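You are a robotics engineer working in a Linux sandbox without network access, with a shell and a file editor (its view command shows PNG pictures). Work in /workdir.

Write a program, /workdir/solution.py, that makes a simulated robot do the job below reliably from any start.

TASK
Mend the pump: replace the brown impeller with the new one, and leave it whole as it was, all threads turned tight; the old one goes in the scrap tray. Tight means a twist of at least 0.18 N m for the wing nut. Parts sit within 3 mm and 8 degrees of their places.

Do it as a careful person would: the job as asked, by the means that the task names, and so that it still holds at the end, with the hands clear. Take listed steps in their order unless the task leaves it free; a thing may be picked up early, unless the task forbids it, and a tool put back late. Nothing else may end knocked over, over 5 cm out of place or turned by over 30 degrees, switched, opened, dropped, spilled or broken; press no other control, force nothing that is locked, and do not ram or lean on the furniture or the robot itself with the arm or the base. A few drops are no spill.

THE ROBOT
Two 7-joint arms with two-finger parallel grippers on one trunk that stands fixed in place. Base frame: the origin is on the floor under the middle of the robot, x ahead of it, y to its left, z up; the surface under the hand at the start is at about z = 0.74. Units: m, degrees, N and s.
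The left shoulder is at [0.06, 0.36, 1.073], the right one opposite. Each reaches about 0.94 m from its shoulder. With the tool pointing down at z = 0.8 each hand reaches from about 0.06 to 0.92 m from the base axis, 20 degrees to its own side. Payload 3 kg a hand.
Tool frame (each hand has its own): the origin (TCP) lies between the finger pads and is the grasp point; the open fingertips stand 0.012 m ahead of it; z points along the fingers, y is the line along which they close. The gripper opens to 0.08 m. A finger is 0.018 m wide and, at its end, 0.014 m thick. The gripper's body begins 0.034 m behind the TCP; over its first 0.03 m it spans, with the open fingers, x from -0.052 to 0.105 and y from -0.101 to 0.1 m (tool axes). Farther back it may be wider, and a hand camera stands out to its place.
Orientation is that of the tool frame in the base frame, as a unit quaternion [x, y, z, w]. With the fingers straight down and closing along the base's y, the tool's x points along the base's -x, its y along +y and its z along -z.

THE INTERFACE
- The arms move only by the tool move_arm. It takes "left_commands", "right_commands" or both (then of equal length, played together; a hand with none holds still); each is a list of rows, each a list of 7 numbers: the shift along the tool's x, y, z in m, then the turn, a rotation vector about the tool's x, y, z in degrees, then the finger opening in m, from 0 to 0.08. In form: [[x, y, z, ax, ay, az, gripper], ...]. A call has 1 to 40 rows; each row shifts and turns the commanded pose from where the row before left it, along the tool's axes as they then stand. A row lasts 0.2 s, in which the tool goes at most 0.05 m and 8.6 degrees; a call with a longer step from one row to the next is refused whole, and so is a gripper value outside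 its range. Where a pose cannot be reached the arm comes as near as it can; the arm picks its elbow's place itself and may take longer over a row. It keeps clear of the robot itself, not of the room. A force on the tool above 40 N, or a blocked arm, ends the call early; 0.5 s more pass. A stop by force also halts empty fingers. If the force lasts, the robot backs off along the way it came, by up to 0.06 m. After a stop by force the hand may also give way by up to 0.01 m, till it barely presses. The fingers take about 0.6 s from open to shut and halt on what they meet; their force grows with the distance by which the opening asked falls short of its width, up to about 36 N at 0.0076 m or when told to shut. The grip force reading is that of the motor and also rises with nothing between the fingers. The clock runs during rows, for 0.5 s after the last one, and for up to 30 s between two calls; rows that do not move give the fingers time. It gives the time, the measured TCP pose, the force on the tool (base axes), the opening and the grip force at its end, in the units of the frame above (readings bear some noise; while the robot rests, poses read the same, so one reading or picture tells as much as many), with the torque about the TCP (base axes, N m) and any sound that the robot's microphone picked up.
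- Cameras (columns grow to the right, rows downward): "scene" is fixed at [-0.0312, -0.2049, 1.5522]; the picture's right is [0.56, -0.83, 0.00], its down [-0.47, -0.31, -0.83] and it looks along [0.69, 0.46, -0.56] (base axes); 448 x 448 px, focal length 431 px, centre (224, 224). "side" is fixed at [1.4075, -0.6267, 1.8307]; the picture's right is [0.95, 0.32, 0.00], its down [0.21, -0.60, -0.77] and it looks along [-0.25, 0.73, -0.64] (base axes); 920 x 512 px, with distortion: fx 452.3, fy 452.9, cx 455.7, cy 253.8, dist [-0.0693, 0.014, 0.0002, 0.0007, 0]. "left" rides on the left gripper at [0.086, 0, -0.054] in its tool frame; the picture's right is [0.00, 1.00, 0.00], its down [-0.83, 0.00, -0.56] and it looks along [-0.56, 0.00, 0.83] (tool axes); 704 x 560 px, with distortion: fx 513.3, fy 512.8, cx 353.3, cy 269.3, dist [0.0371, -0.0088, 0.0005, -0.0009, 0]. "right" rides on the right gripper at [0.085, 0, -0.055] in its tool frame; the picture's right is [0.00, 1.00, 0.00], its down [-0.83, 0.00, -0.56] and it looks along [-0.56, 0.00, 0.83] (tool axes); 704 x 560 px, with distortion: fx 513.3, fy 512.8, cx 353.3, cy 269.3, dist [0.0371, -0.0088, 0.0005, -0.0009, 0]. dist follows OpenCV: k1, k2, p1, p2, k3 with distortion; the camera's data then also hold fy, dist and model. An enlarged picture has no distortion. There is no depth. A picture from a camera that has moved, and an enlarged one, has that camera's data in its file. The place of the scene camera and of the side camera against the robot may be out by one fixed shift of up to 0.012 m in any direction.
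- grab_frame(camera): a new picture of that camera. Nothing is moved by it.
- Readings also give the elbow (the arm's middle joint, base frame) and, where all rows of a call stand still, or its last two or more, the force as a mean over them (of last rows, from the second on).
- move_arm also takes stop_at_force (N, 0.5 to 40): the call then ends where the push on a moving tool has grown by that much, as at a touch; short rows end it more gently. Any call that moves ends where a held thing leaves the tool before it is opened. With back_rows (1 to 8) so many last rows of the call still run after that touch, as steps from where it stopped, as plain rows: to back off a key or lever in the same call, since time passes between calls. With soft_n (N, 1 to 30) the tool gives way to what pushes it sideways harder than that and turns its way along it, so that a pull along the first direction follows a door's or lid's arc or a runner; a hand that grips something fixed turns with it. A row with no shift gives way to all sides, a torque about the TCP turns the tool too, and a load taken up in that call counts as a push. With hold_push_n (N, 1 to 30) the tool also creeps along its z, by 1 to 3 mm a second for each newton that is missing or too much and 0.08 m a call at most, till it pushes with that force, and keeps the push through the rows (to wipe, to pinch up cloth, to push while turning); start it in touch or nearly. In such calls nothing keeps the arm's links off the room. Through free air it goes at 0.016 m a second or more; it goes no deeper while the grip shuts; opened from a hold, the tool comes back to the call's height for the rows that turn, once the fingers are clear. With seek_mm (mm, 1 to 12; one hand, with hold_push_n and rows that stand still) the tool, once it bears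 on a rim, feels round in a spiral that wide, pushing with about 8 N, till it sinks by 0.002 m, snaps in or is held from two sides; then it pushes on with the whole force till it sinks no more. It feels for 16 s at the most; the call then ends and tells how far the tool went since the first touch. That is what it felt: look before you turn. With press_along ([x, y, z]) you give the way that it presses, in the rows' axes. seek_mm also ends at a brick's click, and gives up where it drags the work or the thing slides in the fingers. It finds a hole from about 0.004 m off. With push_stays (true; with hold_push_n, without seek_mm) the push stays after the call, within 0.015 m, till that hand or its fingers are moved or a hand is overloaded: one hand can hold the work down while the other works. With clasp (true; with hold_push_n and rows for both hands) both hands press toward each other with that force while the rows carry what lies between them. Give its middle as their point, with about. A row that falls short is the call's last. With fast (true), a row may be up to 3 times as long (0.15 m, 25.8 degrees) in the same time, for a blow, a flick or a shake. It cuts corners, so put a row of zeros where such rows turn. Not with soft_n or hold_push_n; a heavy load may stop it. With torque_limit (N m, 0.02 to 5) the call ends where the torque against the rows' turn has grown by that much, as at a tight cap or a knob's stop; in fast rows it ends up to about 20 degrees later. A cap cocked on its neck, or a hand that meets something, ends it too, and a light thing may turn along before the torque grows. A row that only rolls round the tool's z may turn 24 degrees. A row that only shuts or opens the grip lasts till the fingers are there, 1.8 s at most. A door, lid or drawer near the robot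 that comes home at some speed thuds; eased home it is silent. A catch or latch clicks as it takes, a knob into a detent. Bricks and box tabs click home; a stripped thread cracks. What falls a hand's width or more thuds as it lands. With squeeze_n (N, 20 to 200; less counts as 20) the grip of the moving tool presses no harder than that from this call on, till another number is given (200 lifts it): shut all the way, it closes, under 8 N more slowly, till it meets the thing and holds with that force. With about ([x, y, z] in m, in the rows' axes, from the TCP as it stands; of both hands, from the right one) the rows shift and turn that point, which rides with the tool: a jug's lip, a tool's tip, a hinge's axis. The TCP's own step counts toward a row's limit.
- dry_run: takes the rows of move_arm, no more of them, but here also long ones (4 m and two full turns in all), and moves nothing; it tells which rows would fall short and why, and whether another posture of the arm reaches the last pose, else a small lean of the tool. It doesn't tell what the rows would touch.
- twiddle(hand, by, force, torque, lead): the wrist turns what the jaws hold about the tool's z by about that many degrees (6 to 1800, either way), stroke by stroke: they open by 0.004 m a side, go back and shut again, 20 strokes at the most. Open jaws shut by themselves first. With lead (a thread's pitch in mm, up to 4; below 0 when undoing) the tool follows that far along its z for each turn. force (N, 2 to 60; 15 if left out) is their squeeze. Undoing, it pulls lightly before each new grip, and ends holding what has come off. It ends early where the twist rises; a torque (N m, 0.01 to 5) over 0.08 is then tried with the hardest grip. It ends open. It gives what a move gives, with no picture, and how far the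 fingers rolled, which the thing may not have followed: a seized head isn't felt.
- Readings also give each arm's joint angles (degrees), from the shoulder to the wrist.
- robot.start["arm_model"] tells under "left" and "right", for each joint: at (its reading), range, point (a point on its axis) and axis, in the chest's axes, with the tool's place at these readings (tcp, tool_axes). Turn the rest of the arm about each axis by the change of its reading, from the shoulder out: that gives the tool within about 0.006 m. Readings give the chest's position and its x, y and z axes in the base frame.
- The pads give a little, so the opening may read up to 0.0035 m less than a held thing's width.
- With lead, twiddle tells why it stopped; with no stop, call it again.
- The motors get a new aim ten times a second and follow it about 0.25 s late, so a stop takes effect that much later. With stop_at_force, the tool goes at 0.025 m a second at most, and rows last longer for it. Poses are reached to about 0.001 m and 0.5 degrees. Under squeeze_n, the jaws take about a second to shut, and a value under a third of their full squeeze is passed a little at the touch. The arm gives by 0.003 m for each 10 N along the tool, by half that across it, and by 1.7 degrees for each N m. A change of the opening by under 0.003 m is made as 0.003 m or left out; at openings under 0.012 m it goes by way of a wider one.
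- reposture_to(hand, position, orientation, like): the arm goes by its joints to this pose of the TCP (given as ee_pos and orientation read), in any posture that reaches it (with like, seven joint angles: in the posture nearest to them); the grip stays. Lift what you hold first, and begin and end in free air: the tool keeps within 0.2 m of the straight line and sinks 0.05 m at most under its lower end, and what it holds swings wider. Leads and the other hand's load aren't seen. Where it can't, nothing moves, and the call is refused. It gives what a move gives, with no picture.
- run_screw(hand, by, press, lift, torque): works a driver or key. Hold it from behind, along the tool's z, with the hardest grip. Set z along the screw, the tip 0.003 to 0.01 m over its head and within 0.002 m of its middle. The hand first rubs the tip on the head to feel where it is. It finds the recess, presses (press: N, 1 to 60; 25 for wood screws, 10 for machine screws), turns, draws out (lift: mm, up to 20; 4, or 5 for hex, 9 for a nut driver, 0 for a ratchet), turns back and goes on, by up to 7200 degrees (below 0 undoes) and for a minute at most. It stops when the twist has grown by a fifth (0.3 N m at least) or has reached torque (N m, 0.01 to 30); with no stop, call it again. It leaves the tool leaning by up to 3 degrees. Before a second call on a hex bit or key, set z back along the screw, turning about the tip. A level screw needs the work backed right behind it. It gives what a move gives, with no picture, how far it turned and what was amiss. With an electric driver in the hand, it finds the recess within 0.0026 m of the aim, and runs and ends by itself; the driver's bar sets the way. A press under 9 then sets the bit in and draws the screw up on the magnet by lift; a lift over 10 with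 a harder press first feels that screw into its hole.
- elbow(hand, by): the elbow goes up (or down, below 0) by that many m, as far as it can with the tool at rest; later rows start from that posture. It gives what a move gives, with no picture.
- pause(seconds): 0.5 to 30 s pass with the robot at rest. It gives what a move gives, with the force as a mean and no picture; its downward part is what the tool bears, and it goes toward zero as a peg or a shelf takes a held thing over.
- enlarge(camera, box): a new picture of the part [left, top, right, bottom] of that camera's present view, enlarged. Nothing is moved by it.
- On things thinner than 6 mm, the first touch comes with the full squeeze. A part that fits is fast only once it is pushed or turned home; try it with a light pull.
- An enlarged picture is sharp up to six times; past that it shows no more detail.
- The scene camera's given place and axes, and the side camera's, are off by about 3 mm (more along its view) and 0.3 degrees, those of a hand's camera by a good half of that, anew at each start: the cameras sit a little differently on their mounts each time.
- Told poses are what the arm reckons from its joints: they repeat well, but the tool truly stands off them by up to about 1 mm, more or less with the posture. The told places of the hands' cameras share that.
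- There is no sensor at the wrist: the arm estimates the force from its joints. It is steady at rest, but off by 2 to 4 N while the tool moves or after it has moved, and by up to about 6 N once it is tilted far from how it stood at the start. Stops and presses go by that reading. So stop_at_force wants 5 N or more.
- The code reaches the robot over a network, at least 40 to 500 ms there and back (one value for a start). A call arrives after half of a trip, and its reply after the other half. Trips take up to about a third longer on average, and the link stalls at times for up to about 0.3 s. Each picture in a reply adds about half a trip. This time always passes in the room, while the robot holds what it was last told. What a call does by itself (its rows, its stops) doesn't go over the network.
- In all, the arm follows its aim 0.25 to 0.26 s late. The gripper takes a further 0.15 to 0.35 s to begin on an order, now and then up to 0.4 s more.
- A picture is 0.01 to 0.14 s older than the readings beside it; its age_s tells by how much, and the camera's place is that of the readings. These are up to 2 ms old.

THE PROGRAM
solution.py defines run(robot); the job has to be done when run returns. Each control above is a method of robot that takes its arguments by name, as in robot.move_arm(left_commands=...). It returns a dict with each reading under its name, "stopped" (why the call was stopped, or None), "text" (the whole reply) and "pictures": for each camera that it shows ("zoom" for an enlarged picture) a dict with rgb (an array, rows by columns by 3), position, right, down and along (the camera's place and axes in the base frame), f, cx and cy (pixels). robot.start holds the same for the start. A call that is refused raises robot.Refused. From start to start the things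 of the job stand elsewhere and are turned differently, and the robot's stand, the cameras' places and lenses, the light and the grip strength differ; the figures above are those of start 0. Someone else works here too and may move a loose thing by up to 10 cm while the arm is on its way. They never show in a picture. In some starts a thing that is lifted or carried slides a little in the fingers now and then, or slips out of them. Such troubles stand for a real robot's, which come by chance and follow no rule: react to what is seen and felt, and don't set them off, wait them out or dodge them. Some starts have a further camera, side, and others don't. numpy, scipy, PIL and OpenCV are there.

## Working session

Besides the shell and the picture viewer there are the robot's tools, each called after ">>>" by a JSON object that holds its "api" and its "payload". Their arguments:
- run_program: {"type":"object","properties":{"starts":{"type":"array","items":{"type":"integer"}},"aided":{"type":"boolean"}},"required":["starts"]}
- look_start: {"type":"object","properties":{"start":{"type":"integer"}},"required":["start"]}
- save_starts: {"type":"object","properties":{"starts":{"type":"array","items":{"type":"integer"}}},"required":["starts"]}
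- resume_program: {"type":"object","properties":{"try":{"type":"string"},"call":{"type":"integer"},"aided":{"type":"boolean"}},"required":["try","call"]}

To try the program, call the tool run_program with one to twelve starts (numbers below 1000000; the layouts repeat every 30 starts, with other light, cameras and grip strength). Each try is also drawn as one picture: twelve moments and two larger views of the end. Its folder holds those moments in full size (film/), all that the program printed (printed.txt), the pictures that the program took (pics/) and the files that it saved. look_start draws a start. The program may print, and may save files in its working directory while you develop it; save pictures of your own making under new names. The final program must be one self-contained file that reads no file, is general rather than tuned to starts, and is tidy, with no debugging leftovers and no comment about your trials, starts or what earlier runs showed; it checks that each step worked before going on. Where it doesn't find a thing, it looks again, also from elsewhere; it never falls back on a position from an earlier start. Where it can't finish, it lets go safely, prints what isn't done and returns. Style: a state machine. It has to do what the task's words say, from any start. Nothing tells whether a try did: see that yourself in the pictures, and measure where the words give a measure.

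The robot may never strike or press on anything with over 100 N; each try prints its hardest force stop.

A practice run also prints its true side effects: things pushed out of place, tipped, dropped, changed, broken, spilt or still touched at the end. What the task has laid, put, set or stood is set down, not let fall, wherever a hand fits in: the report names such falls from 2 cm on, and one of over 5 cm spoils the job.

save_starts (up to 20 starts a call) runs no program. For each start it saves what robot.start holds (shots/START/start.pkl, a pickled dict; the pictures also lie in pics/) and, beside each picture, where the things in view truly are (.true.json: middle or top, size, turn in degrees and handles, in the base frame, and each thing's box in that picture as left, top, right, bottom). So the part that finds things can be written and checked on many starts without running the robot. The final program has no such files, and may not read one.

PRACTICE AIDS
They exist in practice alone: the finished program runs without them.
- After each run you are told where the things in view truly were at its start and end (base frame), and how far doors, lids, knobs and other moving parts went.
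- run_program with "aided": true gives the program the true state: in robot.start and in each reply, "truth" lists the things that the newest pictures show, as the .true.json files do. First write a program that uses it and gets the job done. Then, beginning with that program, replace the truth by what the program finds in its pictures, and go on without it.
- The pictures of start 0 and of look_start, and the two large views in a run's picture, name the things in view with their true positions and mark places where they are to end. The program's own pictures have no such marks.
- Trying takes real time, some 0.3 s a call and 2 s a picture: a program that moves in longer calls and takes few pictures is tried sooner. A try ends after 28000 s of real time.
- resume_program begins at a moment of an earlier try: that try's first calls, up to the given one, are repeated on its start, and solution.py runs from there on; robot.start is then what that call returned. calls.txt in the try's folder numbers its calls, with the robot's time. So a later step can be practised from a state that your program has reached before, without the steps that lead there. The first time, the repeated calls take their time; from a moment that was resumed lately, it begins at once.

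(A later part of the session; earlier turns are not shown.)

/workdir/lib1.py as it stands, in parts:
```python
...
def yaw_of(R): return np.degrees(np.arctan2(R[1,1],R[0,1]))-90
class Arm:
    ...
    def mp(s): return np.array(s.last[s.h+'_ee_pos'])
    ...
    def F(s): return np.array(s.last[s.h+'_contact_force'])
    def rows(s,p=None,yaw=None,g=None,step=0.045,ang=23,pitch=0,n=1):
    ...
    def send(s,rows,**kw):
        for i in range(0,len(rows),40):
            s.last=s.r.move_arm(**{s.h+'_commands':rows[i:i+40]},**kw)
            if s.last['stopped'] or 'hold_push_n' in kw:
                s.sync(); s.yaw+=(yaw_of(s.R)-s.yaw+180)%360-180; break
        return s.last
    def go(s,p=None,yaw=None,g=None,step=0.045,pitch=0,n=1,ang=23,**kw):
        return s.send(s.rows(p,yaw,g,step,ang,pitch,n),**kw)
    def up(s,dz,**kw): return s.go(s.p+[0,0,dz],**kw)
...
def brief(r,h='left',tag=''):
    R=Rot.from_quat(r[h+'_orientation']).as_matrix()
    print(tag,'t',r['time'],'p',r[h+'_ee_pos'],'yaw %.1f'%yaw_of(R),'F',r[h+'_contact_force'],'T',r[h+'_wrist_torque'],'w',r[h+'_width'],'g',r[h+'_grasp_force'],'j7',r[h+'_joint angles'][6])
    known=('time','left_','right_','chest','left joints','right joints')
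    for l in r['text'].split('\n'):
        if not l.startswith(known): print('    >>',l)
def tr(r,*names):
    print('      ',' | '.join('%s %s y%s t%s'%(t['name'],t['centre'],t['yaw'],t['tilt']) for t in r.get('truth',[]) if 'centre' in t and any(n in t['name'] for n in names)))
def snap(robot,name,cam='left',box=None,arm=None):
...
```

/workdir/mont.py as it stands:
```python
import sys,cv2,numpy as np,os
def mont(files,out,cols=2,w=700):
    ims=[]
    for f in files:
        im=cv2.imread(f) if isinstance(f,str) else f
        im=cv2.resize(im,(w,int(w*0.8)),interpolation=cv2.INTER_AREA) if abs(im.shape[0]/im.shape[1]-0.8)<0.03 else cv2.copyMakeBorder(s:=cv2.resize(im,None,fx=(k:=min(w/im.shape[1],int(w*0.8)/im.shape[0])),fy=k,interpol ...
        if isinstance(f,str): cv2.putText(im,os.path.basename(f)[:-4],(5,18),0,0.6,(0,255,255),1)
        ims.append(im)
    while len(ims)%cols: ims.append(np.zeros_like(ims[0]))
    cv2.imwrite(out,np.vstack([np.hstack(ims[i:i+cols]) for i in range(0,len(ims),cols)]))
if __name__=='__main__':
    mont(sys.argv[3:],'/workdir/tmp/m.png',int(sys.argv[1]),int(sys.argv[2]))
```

```bash
cd /workdir; cat $(ls -d runs/* | tail -1)/printed.txt | grep -v 'stops so far'
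```

```text
hub t 354.4 p [0.5616, 0.1617, 0.83] yaw -31.4 F [0.2, 1.3, 2.7] T [-0.17, -0.28, -0.06] w 0.0304 g 0.0 j7 -38.9
grip t 356.4 p [0.5618, 0.1619, 0.83] yaw -31.4 F [1.1, 2.1, 2.6] T [-0.13, -0.27, -0.06] w 0.0148 g 36.0 j7 -38.9
lift t 357.5 p [0.5618, 0.1619, 0.83] yaw -31.4 F [1.3, 1.1, -2.7] T [-0.14, -0.3, -0.05] w 0.0148 g 35.9 j7 -38.9
       drain pump motor [0.566, 0.159, 0.784] y-121.0 t0 | brown impeller [0.563, 0.161, 0.817] y-121.0 t1
lift t 358.5 p [0.5614, 0.162, 0.8304] yaw -31.4 F [0.2, 0.8, -8.3] T [-0.14, -0.24, -0.04] w 0.0148 g 35.6 j7 -38.8
       drain pump motor [0.566, 0.16, 0.784] y-121.0 t0 | brown impeller [0.562, 0.161, 0.817] y-121.0 t0
lift t 359.5 p [0.5613, 0.1622, 0.8325] yaw -31.4 F [0.1, -0.6, -8.8] T [-0.03, -0.23, -0.16] w 0.0148 g 36.8 j7 -38.7
       drain pump motor [0.566, 0.16, 0.785] y-121.0 t0 | brown impeller [0.562, 0.161, 0.819] y-121.0 t0
lift t 360.4 p [0.5614, 0.1621, 0.8347] yaw -31.4 F [-1.0, -0.4, -8.6] T [-0.03, -0.36, -0.12] w 0.0148 g 36.0 j7 -38.5
       drain pump motor [0.566, 0.16, 0.785] y-121.0 t0 | brown impeller [0.562, 0.161, 0.821] y-121.0 t0
lift t 361.4 p [0.5623, 0.162, 0.8441] yaw -31.3 F [-1.5, 0.7, 1.1] T [-0.1, -0.36, -0.07] w 0.0148 g 36.1 j7 -37.7
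       drain pump motor [0.566, 0.16, 0.784] y-121.0 t0 | brown impeller [0.563, 0.161, 0.831] y-121.0 t0
lift t 362.4 p [0.5615, 0.162, 0.8448] yaw -31.4 F [-0.5, 0.9, -0.3] T [-0.05, -0.32, -0.04] w 0.0148 g 36.6 j7 -37.5
       drain pump motor [0.566, 0.16, 0.784] y-121.0 t0 | brown impeller [0.563, 0.161, 0.831] y-121.0 t0
lift t 363.4 p [0.5609, 0.1621, 0.8915] yaw -31.4 F [-2.4, 2.6, -0.3] T [-0.31, -0.19, -0.11] w 0.0148 g 35.6 j7 -33.4
       drain pump motor [0.566, 0.16, 0.784] y-121.0 t0 | impeller [0.572, 0.008, 0.762] y160.0 t0 | brown impeller [0.562, 0.161, 0.878] y-121.0 t0
put t 370.6 p [0.6097, -0.1326, 0.7805] yaw -0.5 F [0.1, -0.3, 1.2] T [0.0, -0.17, 0.04] w 0.0148 g 35.9 j7 20.7
    >> stopped in row 7 (left hand): the force on the tool changed by as much as was asked; the commanded pose now lies on the row's line, as far along as the tool got
       impeller [0.572, 0.008, 0.762] y160.0 t0 | brown impeller [0.61, -0.132, 0.766] y-90.0 t0
hub t 388.1 p [0.5713, 0.0079, 0.7752] yaw -19.8 F [-0.5, 1.9, 1.0] T [-0.24, -0.12, 0.05] w 0.03 g 0.0 j7 -14.7
grip t 390.1 p [0.5713, 0.0082, 0.7753] yaw -19.7 F [-1.1, 1.6, 1.7] T [-0.25, -0.18, 0.07] w 0.0148 g 35.8 j7 -14.6
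       impeller [0.561, 0.162, 0.835] y149.0 t0 | brown impeller [0.61, -0.132, 0.766] y-90.0 t0
touch t 396.2 p [0.5621, 0.1614, 0.8385] yaw -30.7 F [-0.1, 1.5, -2.5] T [-0.27, -0.23, 0.15] w 0.0148 g 35.7 j7 -37.7
    >> stopped in row 8 (left hand): the force on the tool changed by as much as was asked; the commanded pose now lies on the row's line, as far along as the tool got
       impeller [0.562, 0.161, 0.826] y149.0 t0
push t 397.2 p [0.5617, 0.1615, 0.8385] yaw -30.6 F [1.6, 2.7, 0.6] T [-0.17, -0.18, 0.09] w 0.0148 g 36.1 j7 -37.2
       drain pump motor [0.566, 0.16, 0.784] y-121.0 t0 | impeller [0.562, 0.161, 0.826] y149.0 t0
push t 398.2 p [0.5617, 0.1614, 0.8382] yaw -30.7 F [0.2, 2.9, 5.2] T [-0.12, -0.16, 0.08] w 0.0148 g 36.1 j7 -37.2
       drain pump motor [0.566, 0.16, 0.784] y-121.0 t0 | impeller [0.562, 0.161, 0.825] y149.0 t0
push t 399.2 p [0.5617, 0.1615, 0.8374] yaw -30.7 F [1.5, 1.5, 7.9] T [-0.06, -0.18, 0.11] w 0.0148 g 35.6 j7 -37.4
       drain pump motor [0.566, 0.16, 0.784] y-121.0 t0 | impeller [0.562, 0.161, 0.825] y149.0 t0
push t 400.2 p [0.5619, 0.1615, 0.8361] yaw -30.7 F [1.6, 2.6, 7.8] T [-0.18, -0.16, 0.07] w 0.0148 g 35.3 j7 -37.6
       drain pump motor [0.566, 0.16, 0.784] y-121.0 t0 | impeller [0.562, 0.161, 0.823] y149.0 t0
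```

```bash
cd /workdir/runs/008_start0; python3 ../../mont.py 3 660 shaft0.png shaftz0.png shaftz1.png igrip.png nover.png npush.png; tail -12 calls.txt
```

```text
201 390.1 s move_arm
202 391.3 s move_arm
203 391.4 s grab_frame
204 392.9 s move_arm
205 393.9 s move_arm
206 393.9 s grab_frame
207 396.2 s move_arm
208 397.2 s move_arm
209 398.2 s move_arm
210 399.2 s move_arm
211 400.2 s move_arm
212 400.3 s grab_frame
```

View /workdir/tmp/m.png

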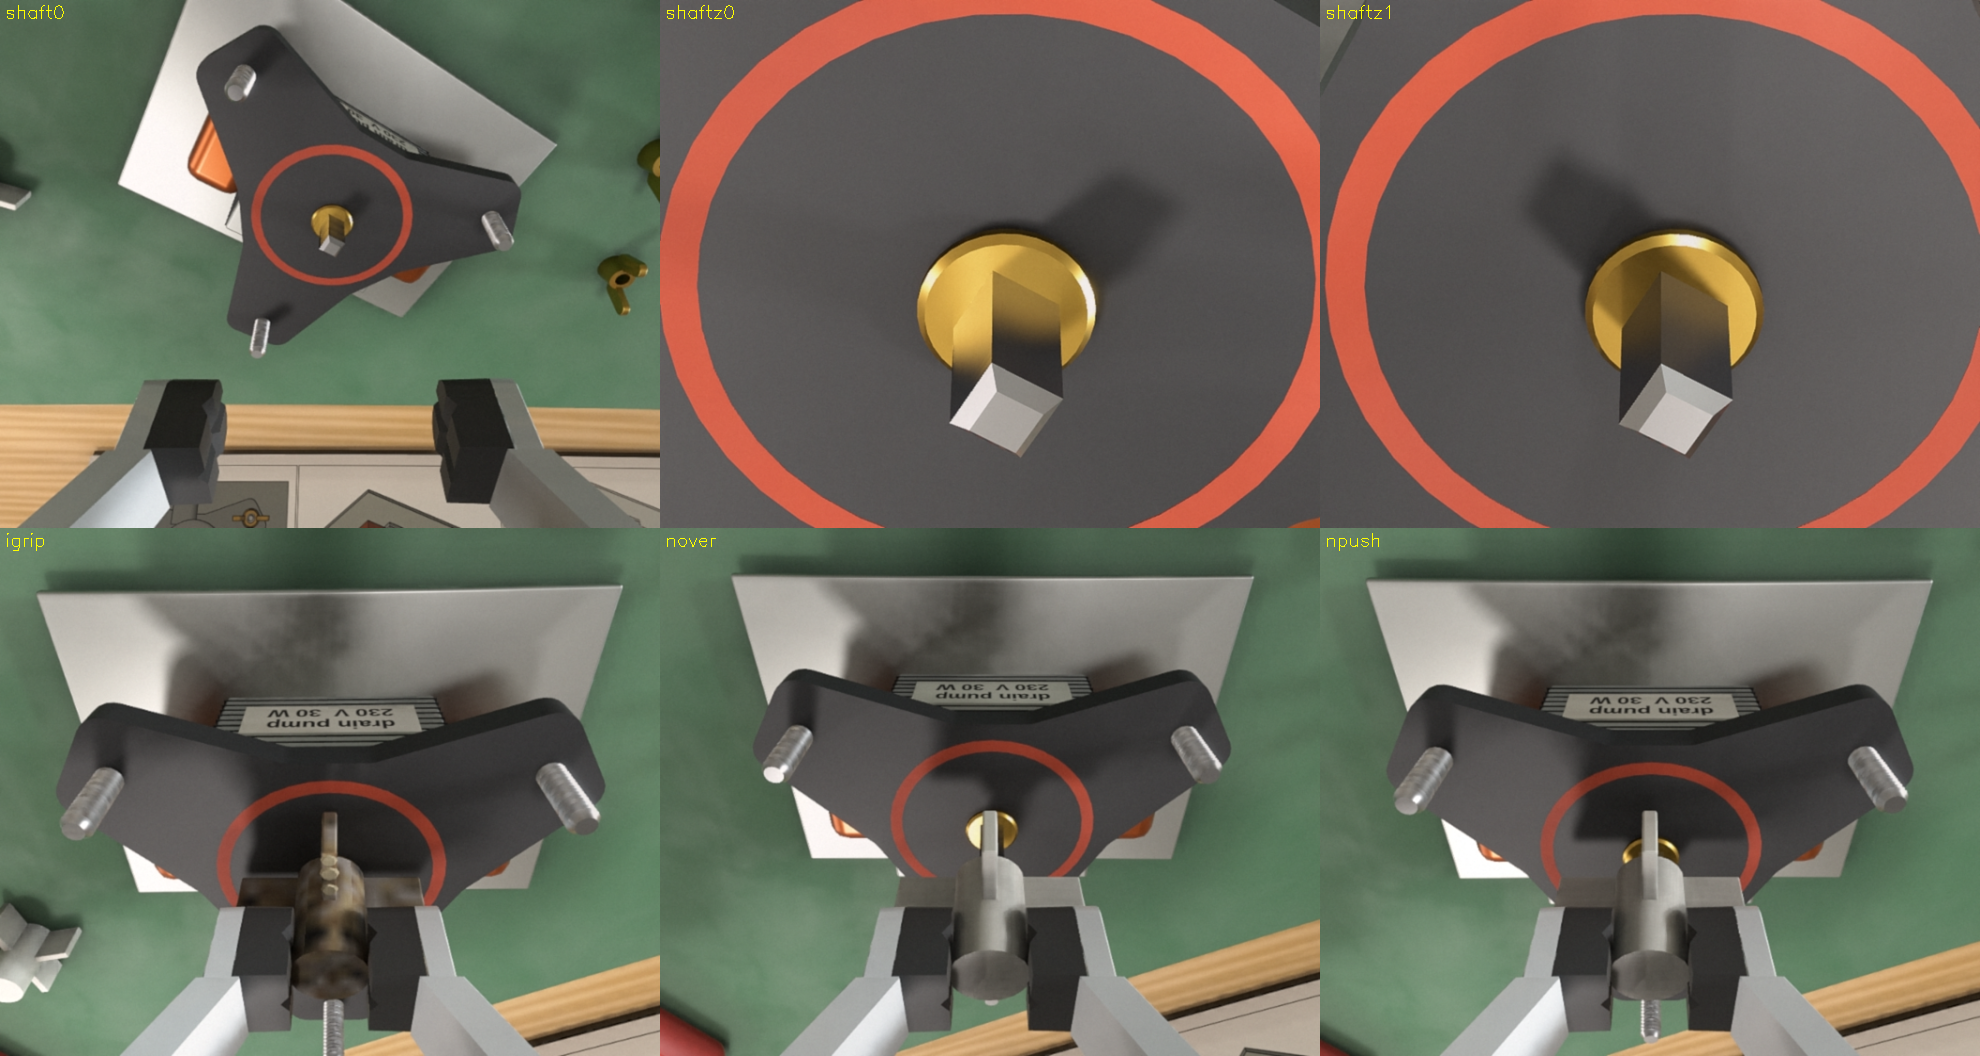

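```bash
cd /workdir; cat lib1.py > solution.py; cat >> solution.py <<'EOF'
def run(robot):
    L=Arm(robot,'left',0.0); L.p[2]-=0.003
    for k in range(8):
        r=L.up(-0.002,n=2); brief(r,tag='push'); tr(r,'motor','imp')
        if L.F[2]>20: break
    L.up(0.006); L.go(g=0.045,n=4); r=L.go([*L.p[:2],0.89]); tr(r,'imp')
    snap(robot,'newon',arm=L);snap(robot,'newonz',box=[250,170,450,330],arm=L)
    h=[0.557,0.4037]; c=[0.5622,0.1617]
    L.go([*h,0.89]); snap(robot,'hfree',arm=L); L.go([*h,0.82]); L.go([*h,0.8045],stop_at_force=8); r=L.go(g=0,n=5); brief(r,tag='grip')
    L.go([*h,0.90]); r=L.go([*c,0.90]); tr(r,'hous')
    for off in [0.003,0.002,0.001,0]:
        r=L.go([c[0],c[1]+off,0.878]); snap(robot,'hover%d'%(off*1000),arm=L); tr(r,'hous','motor')
        r=L.go([c[0],c[1]+off,0.853],step=0.003,stop_at_force=6); brief(r,tag='down %s'%off); tr(r,'hous','motor')
        if L.mp[2]<0.858: break
        L.up(0.012)
    r=L.up(-0.003,n=3); brief(r,tag='push'); tr(r,'hous','motor'); L.up(0.003)
    L.go(g=0.045,n=4); r=L.go([*c,0.90]); tr(r,'hous')
    s=[0.499,0.29]
    L.go([*s,0.90],0,g=0.012); r=L.go([*s,0.83]); snap(robot,'nutfree',arm=L); snap(robot,'nutfreez',box=[280,200,430,320],arm=L)
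    s=[0.619,0.30]; s=[0.499,0.29]
    # body clearance: turn the hand's long side away from the pump is not possible here, so keep high enough
    L.go([*s,0.79]); r=L.go([*s,0.776],stop_at_force=6); brief(r,tag='nut'); L.go(g=0,n=5); L.go([*s,0.885])
    n=[0.5146,0.1368]
    L.go([*n,0.885],59); 
    for off in [0.003,0.002,0.001,0]:
        r=L.go([n[0]+off,n[1],0.850]); tr(r,'nut')
        r=L.go([n[0]+off,n[1],0.835],step=0.003,stop_at_force=6); brief(r,tag='down %s'%off); tr(r,'nut')
        if L.mp[2]<0.841: break
        L.up(0.008)
    z=0.838
    L.go([*n,L.p[2]-0.0005]); L.go(yaw=-121); L.go(g=0.007,n=4)
    for k in range(11):
        z-=0.0005
        r=L.send(L.rows([*n,z+0.014])+L.rows(yaw=59)+L.rows()+L.rows([*n,z])+L.rows(yaw=-133))
    brief(r,tag='slots'); tr(r,'nut')
    r=L.send(L.rows([*n,z+0.014])+L.rows(yaw=59)+L.rows()+L.rows([*n,z])+L.rows(g=0,n=4))
    for k in range(45):
        r=L.send(L.rows(yaw=L.yaw-(3 if k<20 else 6))+L.rows(n=2)); 
        nut=[t for t in r['truth'] if t['name']=='wing nut' and t['centre'][2]>0.8]
        print('cmd',L.yaw,'yaw %.1f'%yaw_of(Rot.from_quat(r['left_orientation']).as_matrix()),'Tz',r['left_wrist_torque'][2],'w',r['left_width'],'nut',nut[0]['yaw'] if nut else None,[t['yaw'] for t in r['truth'] if 'motor' in t['name']],[l for l in r['text'].split('\n') if 'sound' in l or 'crack' in l])
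        if 'crack' in r['text']: break
    L.go(g=0.012,n=4); L.go([*n,0.89]); L.go([*c,0.89],-90,g=0.045); L.go([*c,0.856],stop_at_force=8); r=L.go(g=0,n=5); brief(r,tag='grip')
    for k in range(3):
        r=L.go(L.p+[-0.01,0,0],n=3); brief(r,tag='drag'); tr(r,'motor','hous')
    for k in range(4):
        r=L.up(0.002,n=3); brief(r,tag='lift'); tr(r,'motor','hous')
EOF
python3 - <<'EOF'
# clearance of the nut pick at (0.499,0.29), yaw 0: body x 0.394..0.551, y 0.19..0.39, underside z 0.81
import numpy as np
print('stud 2 at x 0.562, flange ear reaches x ~0.55, y ~0.228, top z 0.807; stud top 0.819')
EOF
```

```text
stud 2 at x 0.562, flange ear reaches x ~0.55, y ~0.228, top z 0.807; stud top 0.819
```

>>> {"api": "resume_program", "payload": {"try": "008_start0", "call": 211, "aided": true}}

```text
start 0: the program ran to its end; ended at 589 s after 122 calls; force stops 0; side effects: pump housing is still touched; picture: runs/009_start0/film.png
truly, at the start (base frame, m): drain pump motor middle [0.566, 0.159, 0.784], turned -121.0 degrees; impeller middle [0.572, 0.008, 0.762], turned 160.0 degrees; pump housing middle [0.566, 0.159, 0.832], turned -121.0 degrees; wing nut middle [0.609, 0.133, 0.817], turned -121.0 degrees; wing nut middle [0.562, 0.215, 0.817], turned -121.0 degrees; wing nut middle [0.515, 0.137, 0.817], turned -121.0 degrees; scrap tray top [0.612, -0.132, 0.754], turned -91.0 degrees; scrap tray middle [0.612, -0.132, 0.761], turned -91.0 degrees; green parts board middle [0.575, 0.159, 0.745], turned -91.0 degrees; drain pump leaflet middle [0.878, 0.205, 0.873], turned -90.0 degrees
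truly, at the end (base frame, m): drain pump motor middle [0.535, 0.16, 0.788], turned -114.0 degrees; impeller middle [0.532, 0.161, 0.82], turned 156.0 degrees; pump housing middle [0.536, 0.16, 0.836], turned -114.0 degrees; wing nut middle [0.56, 0.299, 0.76], turned 0.0 degrees; wing nut middle [0.619, 0.3, 0.76], turned 0.0 degrees; wing nut middle [0.487, 0.132, 0.821], turned -142.0 degrees; brown impeller middle [0.61, -0.132, 0.766], turned -90.0 degrees; scrap tray top [0.612, -0.132, 0.754], turned -91.0 degrees; green parts board middle [0.575, 0.159, 0.745], turned -91.0 degrees; scrap tray middle [0.612, -0.132, 0.761], turned -91.0 degrees; drain pump leaflet middle [0.878, 0.205, 0.873], turned -90.0 degrees
md -109 yaw -109.2 Tz 0.01 w 0.0027 nut -109.0 [-121.0] []
cmd -115 yaw -115.3 Tz -0.03 w 0.0027 nut -115.0 [-121.0] []
cmd -121 yaw -121.2 Tz 0.08 w 0.0027 nut -121.0 [-121.0] []
cmd -127 yaw -126.9 Tz 0.12 w 0.0027 nut -127.0 [-121.0] []
cmd -133 yaw -132.8 Tz 0.05 w 0.0027 nut -132.0 [-121.0] []
cmd -139 yaw -138.8 Tz 0.27 w 0.0027 nut -138.0 [-121.0] []
cmd -145 yaw -144.8 Tz 0.41 w 0.0027 nut -144.0 [-121.0] []
cmd -151 yaw -150.3 Tz 0.48 w 0.0027 nut -149.0 [-121.0] []
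grip t 580.4 p [0.5626, 0.1622, 0.8561] yaw -90.4 F [1.8, 1.7, 1.4] T [-0.06, -0.06, 0.04] w 0.0286 g 36.4 j7 -70.1
    >> stops so far: 1, the hardest at 140 N
drag t 581.6 p [0.5548, 0.1624, 0.8564] yaw -90.3 F [7.1, 0.7, 1.6] T [0.12, -0.16, -0.03] w 0.0286 g 35.8 j7 -69.6
    >> stops so far: 1, the hardest at 140 N
       drain pump motor [0.558, 0.16, 0.785] y-121.0 t0 | pump housing [0.558, 0.16, 0.833] y-121.0 t0
drag t 582.8 p [0.5436, 0.162, 0.8563] yaw -90.4 F [4.8, 2.5, 1.1] T [-0.11, -0.01, -0.07] w 0.0284 g 36.0 j7 -69.1
    >> stops so far: 1, the hardest at 140 N
       drain pump motor [0.546, 0.16, 0.784] y-120.0 t0 | pump housing [0.547, 0.16, 0.833] y-120.0 t0
drag t 584.0 p [0.5337, 0.1623, 0.8561] yaw -90.4 F [4.2, 3.9, 0.6] T [-0.08, -0.08, -0.04] w 0.0283 g 36.0 j7 -68.7
    >> stops so far: 1, the hardest at 140 N
       drain pump motor [0.536, 0.16, 0.784] y-119.0 t0 | pump housing [0.537, 0.16, 0.833] y-119.0 t0
lift t 585.2 p [0.5335, 0.1624, 0.8561] yaw -90.4 F [4.0, 3.5, -3.1] T [-0.1, -0.11, -0.05] w 0.0281 g 36.3 j7 -68.6
    >> stops so far: 1, the hardest at 140 N
       drain pump motor [0.536, 0.16, 0.785] y-119.0 t0 | pump housing [0.537, 0.16, 0.833] y-119.0 t0
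lift t 586.3 p [0.5322, 0.1622, 0.8564] yaw -90.5 F [-0.2, 2.8, -8.4] T [-0.14, -0.1, -0.08] w 0.0281 g 36.2 j7 -68.6
    >> stops so far: 1, the hardest at 140 N
       drain pump motor [0.535, 0.16, 0.785] y-118.0 t0 | pump housing [0.535, 0.16, 0.833] y-118.0 t0
lift t 587.5 p [0.5323, 0.1621, 0.8584] yaw -90.4 F [-0.7, 2.9, -12.1] T [-0.15, -0.14, -0.09] w 0.0274 g 36.4 j7 -68.5
    >> stops so far: 1, the hardest at 140 N
       drain pump motor [0.535, 0.16, 0.786] y-114.0 t0 | pump housing [0.536, 0.16, 0.834] y-114.0 t0
lift t 588.7 p [0.5324, 0.162, 0.8604] yaw -90.4 F [-0.1, 2.2, -11.2] T [-0.12, -0.06, -0.13] w 0.0274 g 35.7 j7 -68.5
    >> stops so far: 1, the hardest at 140 N
       drain pump motor [0.536, 0.16, 0.788] y-114.0 t0 | pump housing [0.536, 0.16, 0.836] y-114.0 t0
```

```bash
cd /workdir; cat $(ls -d runs/* | tail -1)/printed.txt | grep -v 'stops so far'
```

```text
push t 401.2 p [0.5617, 0.1613, 0.835] yaw -30.7 F [0.3, 2.8, 10.9] T [-0.14, -0.15, 0.11] w 0.0148 g 36.1 j7 -37.7
       drain pump motor [0.566, 0.16, 0.784] y-121.0 t0 | impeller [0.562, 0.161, 0.822] y149.0 t0 | brown impeller [0.61, -0.132, 0.766] y-90.0 t0
push t 402.1 p [0.5619, 0.1617, 0.8333] yaw -30.7 F [0.1, 2.9, 10.9] T [-0.16, -0.11, 0.07] w 0.0148 g 36.3 j7 -37.8
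       drain pump motor [0.566, 0.16, 0.784] y-121.0 t0 | impeller [0.562, 0.161, 0.82] y149.0 t0 | brown impeller [0.61, -0.132, 0.766] y-90.0 t0
push t 403.1 p [0.5621, 0.1616, 0.8304] yaw -30.7 F [0.0, 3.1, 10.8] T [-0.29, -0.11, 0.09] w 0.0148 g 36.0 j7 -38.1
       drain pump motor [0.566, 0.16, 0.784] y-121.0 t0 | impeller [0.562, 0.161, 0.818] y149.0 t0 | brown impeller [0.61, -0.132, 0.766] y-90.0 t0
push t 404.1 p [0.5619, 0.1614, 0.8293] yaw -30.7 F [0.1, 2.5, 11.0] T [-0.27, -0.1, 0.08] w 0.0148 g 35.5 j7 -38.2
       drain pump motor [0.566, 0.16, 0.784] y-121.0 t0 | impeller [0.562, 0.161, 0.816] y149.0 t0 | brown impeller [0.61, -0.132, 0.766] y-90.0 t0
push t 405.1 p [0.5619, 0.1614, 0.8293] yaw -30.7 F [-1.9, 3.3, 17.8] T [-0.24, -0.05, 0.08] w 0.0148 g 35.9 j7 -38.2
       drain pump motor [0.566, 0.16, 0.784] y-121.0 t0 | impeller [0.562, 0.161, 0.816] y149.0 t0 | brown impeller [0.61, -0.132, 0.766] y-90.0 t0
push t 406.1 p [0.5619, 0.1614, 0.8291] yaw -30.7 F [-3.5, 3.8, 22.7] T [-0.19, -0.07, 0.07] w 0.0148 g 36.2 j7 -38.3
       drain pump motor [0.566, 0.16, 0.784] y-121.0 t0 | impeller [0.562, 0.161, 0.816] y149.0 t0 | brown impeller [0.61, -0.132, 0.766] y-90.0 t0
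       impeller [0.562, 0.161, 0.816] y149.0 t0 | brown impeller [0.61, -0.132, 0.766] y-90.0 t0
grip t 417.1 p [0.5572, 0.4041, 0.8034] yaw -30.9 F [-0.8, 1.4, 0.6] T [0.05, -0.34, 0.07] w 0.0294 g 35.5 j7 -68.5
       pump housing [0.566, 0.161, 0.876] y-121.0 t0
       drain pump motor [0.566, 0.16, 0.784] y-121.0 t0 | pump housing [0.566, 0.164, 0.854] y-121.0 t0
down 0.003 t 423.2 p [0.5618, 0.1666, 0.8722] yaw -30.9 F [0.0, 0.8, -0.7] T [0.05, -0.13, 0.17] w 0.0294 g 35.3 j7 -34.1
    >> stopped in row 3 (left hand): the force on the tool changed by as much as was asked; the commanded pose now lies on the row's line, as far along as the tool got
       drain pump motor [0.566, 0.16, 0.784] y-121.0 t0 | pump housing [0.565, 0.164, 0.849] y-121.0 t0
       drain pump motor [0.566, 0.16, 0.784] y-121.0 t0 | pump housing [0.566, 0.16, 0.856] y-121.0 t0
down 0.002 t 428.3 p [0.5624, 0.162, 0.8551] yaw -30.9 F [-0.4, 1.6, 2.4] T [0.02, -0.03, 0.06] w 0.0294 g 35.5 j7 -35.3
    >> stopped in row 9 (left hand): the force on the tool changed by as much as was asked; the commanded pose now lies on the row's line, as far along as the tool got
       drain pump motor [0.566, 0.16, 0.784] y-121.0 t0 | pump housing [0.566, 0.16, 0.833] y-121.0 t0
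push t 429.5 p [0.5626, 0.1619, 0.855] yaw -30.9 F [-2.8, 2.3, 9.9] T [0.04, 0.0, 0.06] w 0.0294 g 36.1 j7 -35.2
       drain pump motor [0.566, 0.16, 0.784] y-121.0 t0 | pump housing [0.566, 0.16, 0.832] y-121.0 t0
       pump housing [0.566, 0.16, 0.832] y-121.0 t0
nut t 437.4 p [0.4984, 0.2905, 0.7756] yaw -0.1 F [-0.6, 1.9, 1.3] T [-0.33, -0.2, 0.09] w 0.0125 g 0.0 j7 -29.8
       wing nut [0.56, 0.299, 0.76] y0.0 t0 | wing nut [0.619, 0.3, 0.76] y0.0 t0 | wing nut [0.518, 0.137, 0.834] y59.0 t1
down 0.003 t 444.9 p [0.5174, 0.1366, 0.8447] yaw 59.2 F [-0.8, 2.3, 1.9] T [-0.18, -0.12, -0.1] w 0.0024 g 36.3 j7 50.7
    >> stopped in row 4 (left hand): the force on the tool changed by as much as was asked; the commanded pose now lies on the row's line, as far along as the tool got
       wing nut [0.56, 0.299, 0.76] y0.0 t0 | wing nut [0.619, 0.3, 0.76] y0.0 t0 | wing nut [0.518, 0.137, 0.829] y59.0 t1
       wing nut [0.56, 0.299, 0.76] y0.0 t0 | wing nut [0.619, 0.3, 0.76] y0.0 t0 | wing nut [0.516, 0.137, 0.835] y59.0 t2
down 0.002 t 447.9 p [0.5165, 0.1368, 0.8446] yaw 59.2 F [-0.1, 1.6, 1.7] T [-0.24, -0.07, -0.07] w 0.0024 g 36.2 j7 50.4
    >> stopped in row 4 (left hand): the force on the tool changed by as much as was asked; the commanded pose now lies on the row's line, as far along as the tool got
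       wing nut [0.56, 0.299, 0.76] y0.0 t0 | wing nut [0.619, 0.3, 0.76] y0.0 t0 | wing nut [0.517, 0.137, 0.829] y59.0 t2
       wing nut [0.56, 0.299, 0.76] y0.0 t0 | wing nut [0.619, 0.3, 0.76] y0.0 t0 | wing nut [0.515, 0.137, 0.835] y59.0 t1
down 0.001 t 451.0 p [0.5155, 0.1369, 0.8439] yaw 59.2 F [-3.2, 1.4, 2.4] T [-0.12, -0.4, -0.03] w 0.0024 g 36.2 j7 51.0
    >> stopped in row 5 (left hand): the force on the tool changed by as much as was asked; the commanded pose now lies on the row's line, as far along as the tool got
       wing nut [0.56, 0.299, 0.76] y0.0 t0 | wing nut [0.619, 0.3, 0.76] y0.0 t0 | wing nut [0.516, 0.137, 0.829] y59.0 t1
       wing nut [0.56, 0.299, 0.76] y0.0 t0 | wing nut [0.619, 0.3, 0.76] y0.0 t0 | wing nut [0.516, 0.137, 0.835] y59.0 t2
down 0 t 454.1 p [0.5147, 0.1371, 0.8432] yaw 59.2 F [-2.0, 1.4, 1.2] T [-0.11, -0.24, -0.12] w 0.0024 g 35.9 j7 50.7
    >> stopped in row 5 (left hand): the force on the tool changed by as much as was asked; the commanded pose now lies on the row's line, as far along as the tool got
       wing nut [0.56, 0.299, 0.76] y0.0 t0 | wing nut [0.619, 0.3, 0.76] y0.0 t0 | wing nut [0.515, 0.137, 0.828] y59.0 t2
slots t 512.2 p [0.515, 0.1374, 0.833] yaw -133.6 F [-1.1, 2.2, -0.4] T [-0.2, -0.14, -0.15] w 0.007 g 0.1 j7 -108.3
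       wing nut [0.56, 0.299, 0.76] y0.0 t0 | wing nut [0.619, 0.3, 0.76] y0.0 t0 | wing nut [0.514, 0.137, 0.818] y57.0 t0
cmd 56 yaw 55.7 Tz 0.0 w 0.0027 nut 56.0 [-121.0] []
cmd 53 yaw 53.0 Tz 0.07 w 0.0027 nut 53.0 [-121.0] []
cmd 50 yaw 49.9 Tz 0.12 w 0.0027 nut 50.0 [-121.0] []
cmd 47 yaw 46.8 Tz 0.08 w 0.0027 nut 47.0 [-121.0] []
cmd 44 yaw 43.7 Tz 0.07 w 0.0027 nut 44.0 [-121.0] []
cmd 41 yaw 40.9 Tz 0.01 w 0.0027 nut 41.0 [-121.0] []
cmd 38 yaw 38.0 Tz 0.14 w 0.0027 nut 38.0 [-121.0] []
cmd 35 yaw 34.6 Tz 0.11 w 0.0027 nut 35.0 [-121.0] []
cmd 32 yaw 31.9 Tz 0.08 w 0.0027 nut 32.0 [-121.0] []
cmd 29 yaw 28.8 Tz 0.08 w 0.0027 nut 29.0 [-121.0] []
cmd 26 yaw 25.8 Tz 0.06 w 0.0027 nut 26.0 [-121.0] []
cmd 23 yaw 22.8 Tz -0.01 w 0.0027 nut 23.0 [-121.0] []
cmd 20 yaw 19.7 Tz 0.0 w 0.0027 nut 20.0 [-121.0] []
cmd 17 yaw 17.0 Tz -0.14 w 0.0027 nut 17.0 [-121.0] []
cmd 14 yaw 13.7 Tz -0.08 w 0.0027 nut 14.0 [-121.0] []
cmd 11 yaw 10.4 Tz 0.01 w 0.0027 nut 11.0 [-121.0] []
cmd 8 yaw 7.9 Tz -0.04 w 0.0027 nut 8.0 [-121.0] []
cmd 5 yaw 4.6 Tz -0.04 w 0.0027 nut 5.0 [-121.0] []
cmd 2 yaw 1.8 Tz -0.06 w 0.0027 nut 2.0 [-121.0] []
cmd -1 yaw -1.4 Tz 0.01 w 0.0027 nut -1.0 [-121.0] []
cmd -7 yaw -7.1 Tz -0.14 w 0.0027 nut -7.0 [-121.0] []
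cmd -13 yaw -13.2 Tz -0.1 w 0.0027 nut -13.0 [-121.0] []
cmd -19 yaw -19.0 Tz -0.13 w 0.0027 nut -19.0 [-121.0] []
cmd -25 yaw -25.5 Tz -0.09 w 0.0027 nut -25.0 [-121.0] []
cmd -31 yaw -31.4 Tz -0.01 w 0.0027 nut -31.0 [-121.0] []
cmd -37 yaw -37.2 Tz -0.01 w 0.0027 nut -37.0 [-121.0] []
cmd -43 yaw -43.1 Tz 0.0 w 0.0027 nut -43.0 [-121.0] []
cmd -49 yaw -49.2 Tz -0.08 w 0.0027 nut -49.0 [-121.0] []
cmd -55 yaw -55.2 Tz -0.12 w 0.0027 nut -55.0 [-121.0] []
cmd -61 yaw -61.2 Tz -0.22 w 0.0027 nut -61.0 [-121.0] []
cmd -67 yaw -67.2 Tz -0.24 w 0.0027 nut -67.0 [-121.0] []
cmd -73 yaw -73.2 Tz -0.18 w 0.0027 nut -73.0 [-121.0] []
cmd -79 yaw -79.4 Tz -0.07 w 0.0027 nut -80.0 [-121.0] []
cmd -85 yaw -85.4 Tz 0.0 w 0.0027 nut -85.0 [-121.0] []
cmd -91 yaw -91.1 Tz -0.02 w 0.0027 nut -91.0 [-121.0] []
cmd -97 yaw -97.3 Tz -0.06 w 0.0027 nut -97.0 [-121.0] []
cmd -103 yaw -103.4 Tz 0.03 w 0.0027 nut -103.0 [-121.0] []
cmd -109 yaw -109.2 Tz 0.01 w 0.0027 nut -109.0 [-121.0] []
cmd -115 yaw -115.3 Tz -0.03 w 0.0027 nut -115.0 [-121.0] []
cmd -121 yaw -121.2 Tz 0.08 w 0.0027 nut -121.0 [-121.0] []
cmd -127 yaw -126.9 Tz 0.12 w 0.0027 nut -127.0 [-121.0] []
cmd -133 yaw -132.8 Tz 0.05 w 0.0027 nut -132.0 [-121.0] []
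cmd -139 yaw -138.8 Tz 0.27 w 0.0027 nut -138.0 [-121.0] []
cmd -145 yaw -144.8 Tz 0.41 w 0.0027 nut -144.0 [-121.0] []
cmd -151 yaw -150.3 Tz 0.48 w 0.0027 nut -149.0 [-121.0] []
grip t 580.4 p [0.5626, 0.1622, 0.8561] yaw -90.4 F [1.8, 1.7, 1.4] T [-0.06, -0.06, 0.04] w 0.0286 g 36.4 j7 -70.1
drag t 581.6 p [0.5548, 0.1624, 0.8564] yaw -90.3 F [7.1, 0.7, 1.6] T [0.12, -0.16, -0.03] w 0.0286 g 35.8 j7 -69.6
       drain pump motor [0.558, 0.16, 0.785] y-121.0 t0 | pump housing [0.558, 0.16, 0.833] y-121.0 t0
drag t 582.8 p [0.5436, 0.162, 0.8563] yaw -90.4 F [4.8, 2.5, 1.1] T [-0.11, -0.01, -0.07] w 0.0284 g 36.0 j7 -69.1
       drain pump motor [0.546, 0.16, 0.784] y-120.0 t0 | pump housing [0.547, 0.16, 0.833] y-120.0 t0
drag t 584.0 p [0.5337, 0.1623, 0.8561] yaw -90.4 F [4.2, 3.9, 0.6] T [-0.08, -0.08, -0.04] w 0.0283 g 36.0 j7 -68.7
       drain pump motor [0.536, 0.16, 0.784] y-119.0 t0 | pump housing [0.537, 0.16, 0.833] y-119.0 t0
lift t 585.2 p [0.5335, 0.1624, 0.8561] yaw -90.4 F [4.0, 3.5, -3.1] T [-0.1, -0.11, -0.05] w 0.0281 g 36.3 j7 -68.6
       drain pump motor [0.536, 0.16, 0.785] y-119.0 t0 | pump housing [0.537, 0.16, 0.833] y-119.0 t0
lift t 586.3 p [0.5322, 0.1622, 0.8564] yaw -90.5 F [-0.2, 2.8, -8.4] T [-0.14, -0.1, -0.08] w 0.0281 g 36.2 j7 -68.6
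       drain pump motor [0.535, 0.16, 0.785] y-118.0 t0 | pump housing [0.535, 0.16, 0.833] y-118.0 t0
lift t 587.5 p [0.5323, 0.1621, 0.8584] yaw -90.4 F [-0.7, 2.9, -12.1] T [-0.15, -0.14, -0.09] w 0.0274 g 36.4 j7 -68.5
       drain pump motor [0.535, 0.16, 0.786] y-114.0 t0 | pump housing [0.536, 0.16, 0.834] y-114.0 t0
lift t 588.7 p [0.5324, 0.162, 0.8604] yaw -90.4 F [-0.1, 2.2, -11.2] T [-0.12, -0.06, -0.13] w 0.0274 g 35.7 j7 -68.5
       drain pump motor [0.536, 0.16, 0.788] y-114.0 t0 | pump housing [0.536, 0.16, 0.836] y-114.0 t0
```

```bash
cd /workdir; cat lib1.py > solution.py; cat >> solution.py <<'EOF'
def run(robot):
    A={h:Arm(robot,h) for h in ('left','right')}
    T={}
    def upd(r):
        for t in r.get('truth',[]):
            if 'centre' in t:
                o=T.get(t['name'])
                if o and t['name']!='wing nut' and np.linalg.norm(np.array(o['centre'])-t['centre'])>0.003 and t['name']!='impeller': print('MOVED',r.get('time'),o,t)
                T[t['name']]=t
        return r
    upd(robot.start)
    def shot(name,a,box=None):
        r=snap(robot,name,cam=a.h,box=box,arm=a); upd(r); json.dump(r['truth'],open(name+'.true.json','w'))
    ra=A['left'].rows([0.55,0.36,1.12],0,0.08,pitch=15,n=8); rb=A['right'].rows([0.55,-0.12,1.12],0,0.08,pitch=15,n=len(ra))
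    print(len(ra),len(rb))
    while len(ra)<len(rb): ra+=A['left'].rows()
    r=robot.move_arm(left_commands=ra,right_commands=rb); print(r['text'])
    for a in A.values(): a.last=r; shot('survey_'+a.h,a)
    m=np.array(T['drain pump motor']['centre'][:2])
    a,b=(A['left'],A['right']) if m[1]>0 else (A['right'],A['left'])
    sg=1 if a.h=='left' else -1
    b.go([0.40,-sg*0.50,1.10],0)
    c=np.array([min(m[0],0.77),m[1]])
    for i,yaw in enumerate([0,-90*sg,-180*sg]):
        r=a.go([*c,0.95],yaw); shot('pump%d'%i,a)
        if i==0:
            shot('fingerL',a,[20,360,220,520]); shot('fingerR',a,[490,360,690,520])
    a.go(yaw=0)
    n=np.array(T['impeller']['centre'][:2])
    if np.linalg.norm(n-[0.06,0.36*sg])>0.76:
        a.go([0.40,sg*0.50,1.10],0); a,b=b,a; sg=-sg
    r=a.go([*n,0.95],0,g=0.03); upd(r); shot('imp_far',a); print('imp',T['impeller'])
    n=np.array(T['impeller']['centre'][:2])
    r=a.go([*n,0.89]); shot('imp_near',a); print('imp',T['impeller'])
    if T['impeller']['tilt']>5:
        a.go(yaw=-90*sg); shot('imp_near2',a); return
    for k in range(3):
        t=T['impeller']; n=np.array(t['centre'][:2])
        if t['tilt']>5: shot('fallen',a); break
        d=np.array(T['drain pump motor']['centre'][:2])-n
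        yaw=np.degrees(np.arctan2(d[1],d[0])); yaw=(yaw+45*sg+180)%360-180-45*sg
        if abs(yaw+45*sg)>130: yaw=-45*sg+np.sign(yaw+45*sg)*130
        a.go([*n,0.89],yaw); r=a.go([*n,0.79],step=0.03,stop_at_force=10); upd(r); tr(r,'imp')
        if np.linalg.norm(np.array(T['impeller']['centre'][:2])-n)>0.004: print('moved'); a.go([*n,0.89]); continue
        a.go([*n,0.7765],stop_at_force=8); r=a.go(g=0,n=4); brief(r,a.h,'grip')
        r=a.go([*n,0.89]); brief(r,a.h,'lift'); tr(r,'imp')
        r=a.go([n[0]-0.1,n[1],0.89]); brief(r,a.h,'carry'); tr(r,'imp')
        r=a.go([*n,0.89]); brief(r,a.h,'carry'); tr(r,'imp')
        if k==0: shot('held',a)
        a.go([*n,0.80]); r=a.go([*n,0.772],step=0.004,stop_at_force=5); tr(r,'imp')
        a.go(g=0.03,n=3); r=a.go([*n,0.89]); upd(r); tr(r,'imp')
EOF
```

```text
(no output)
```

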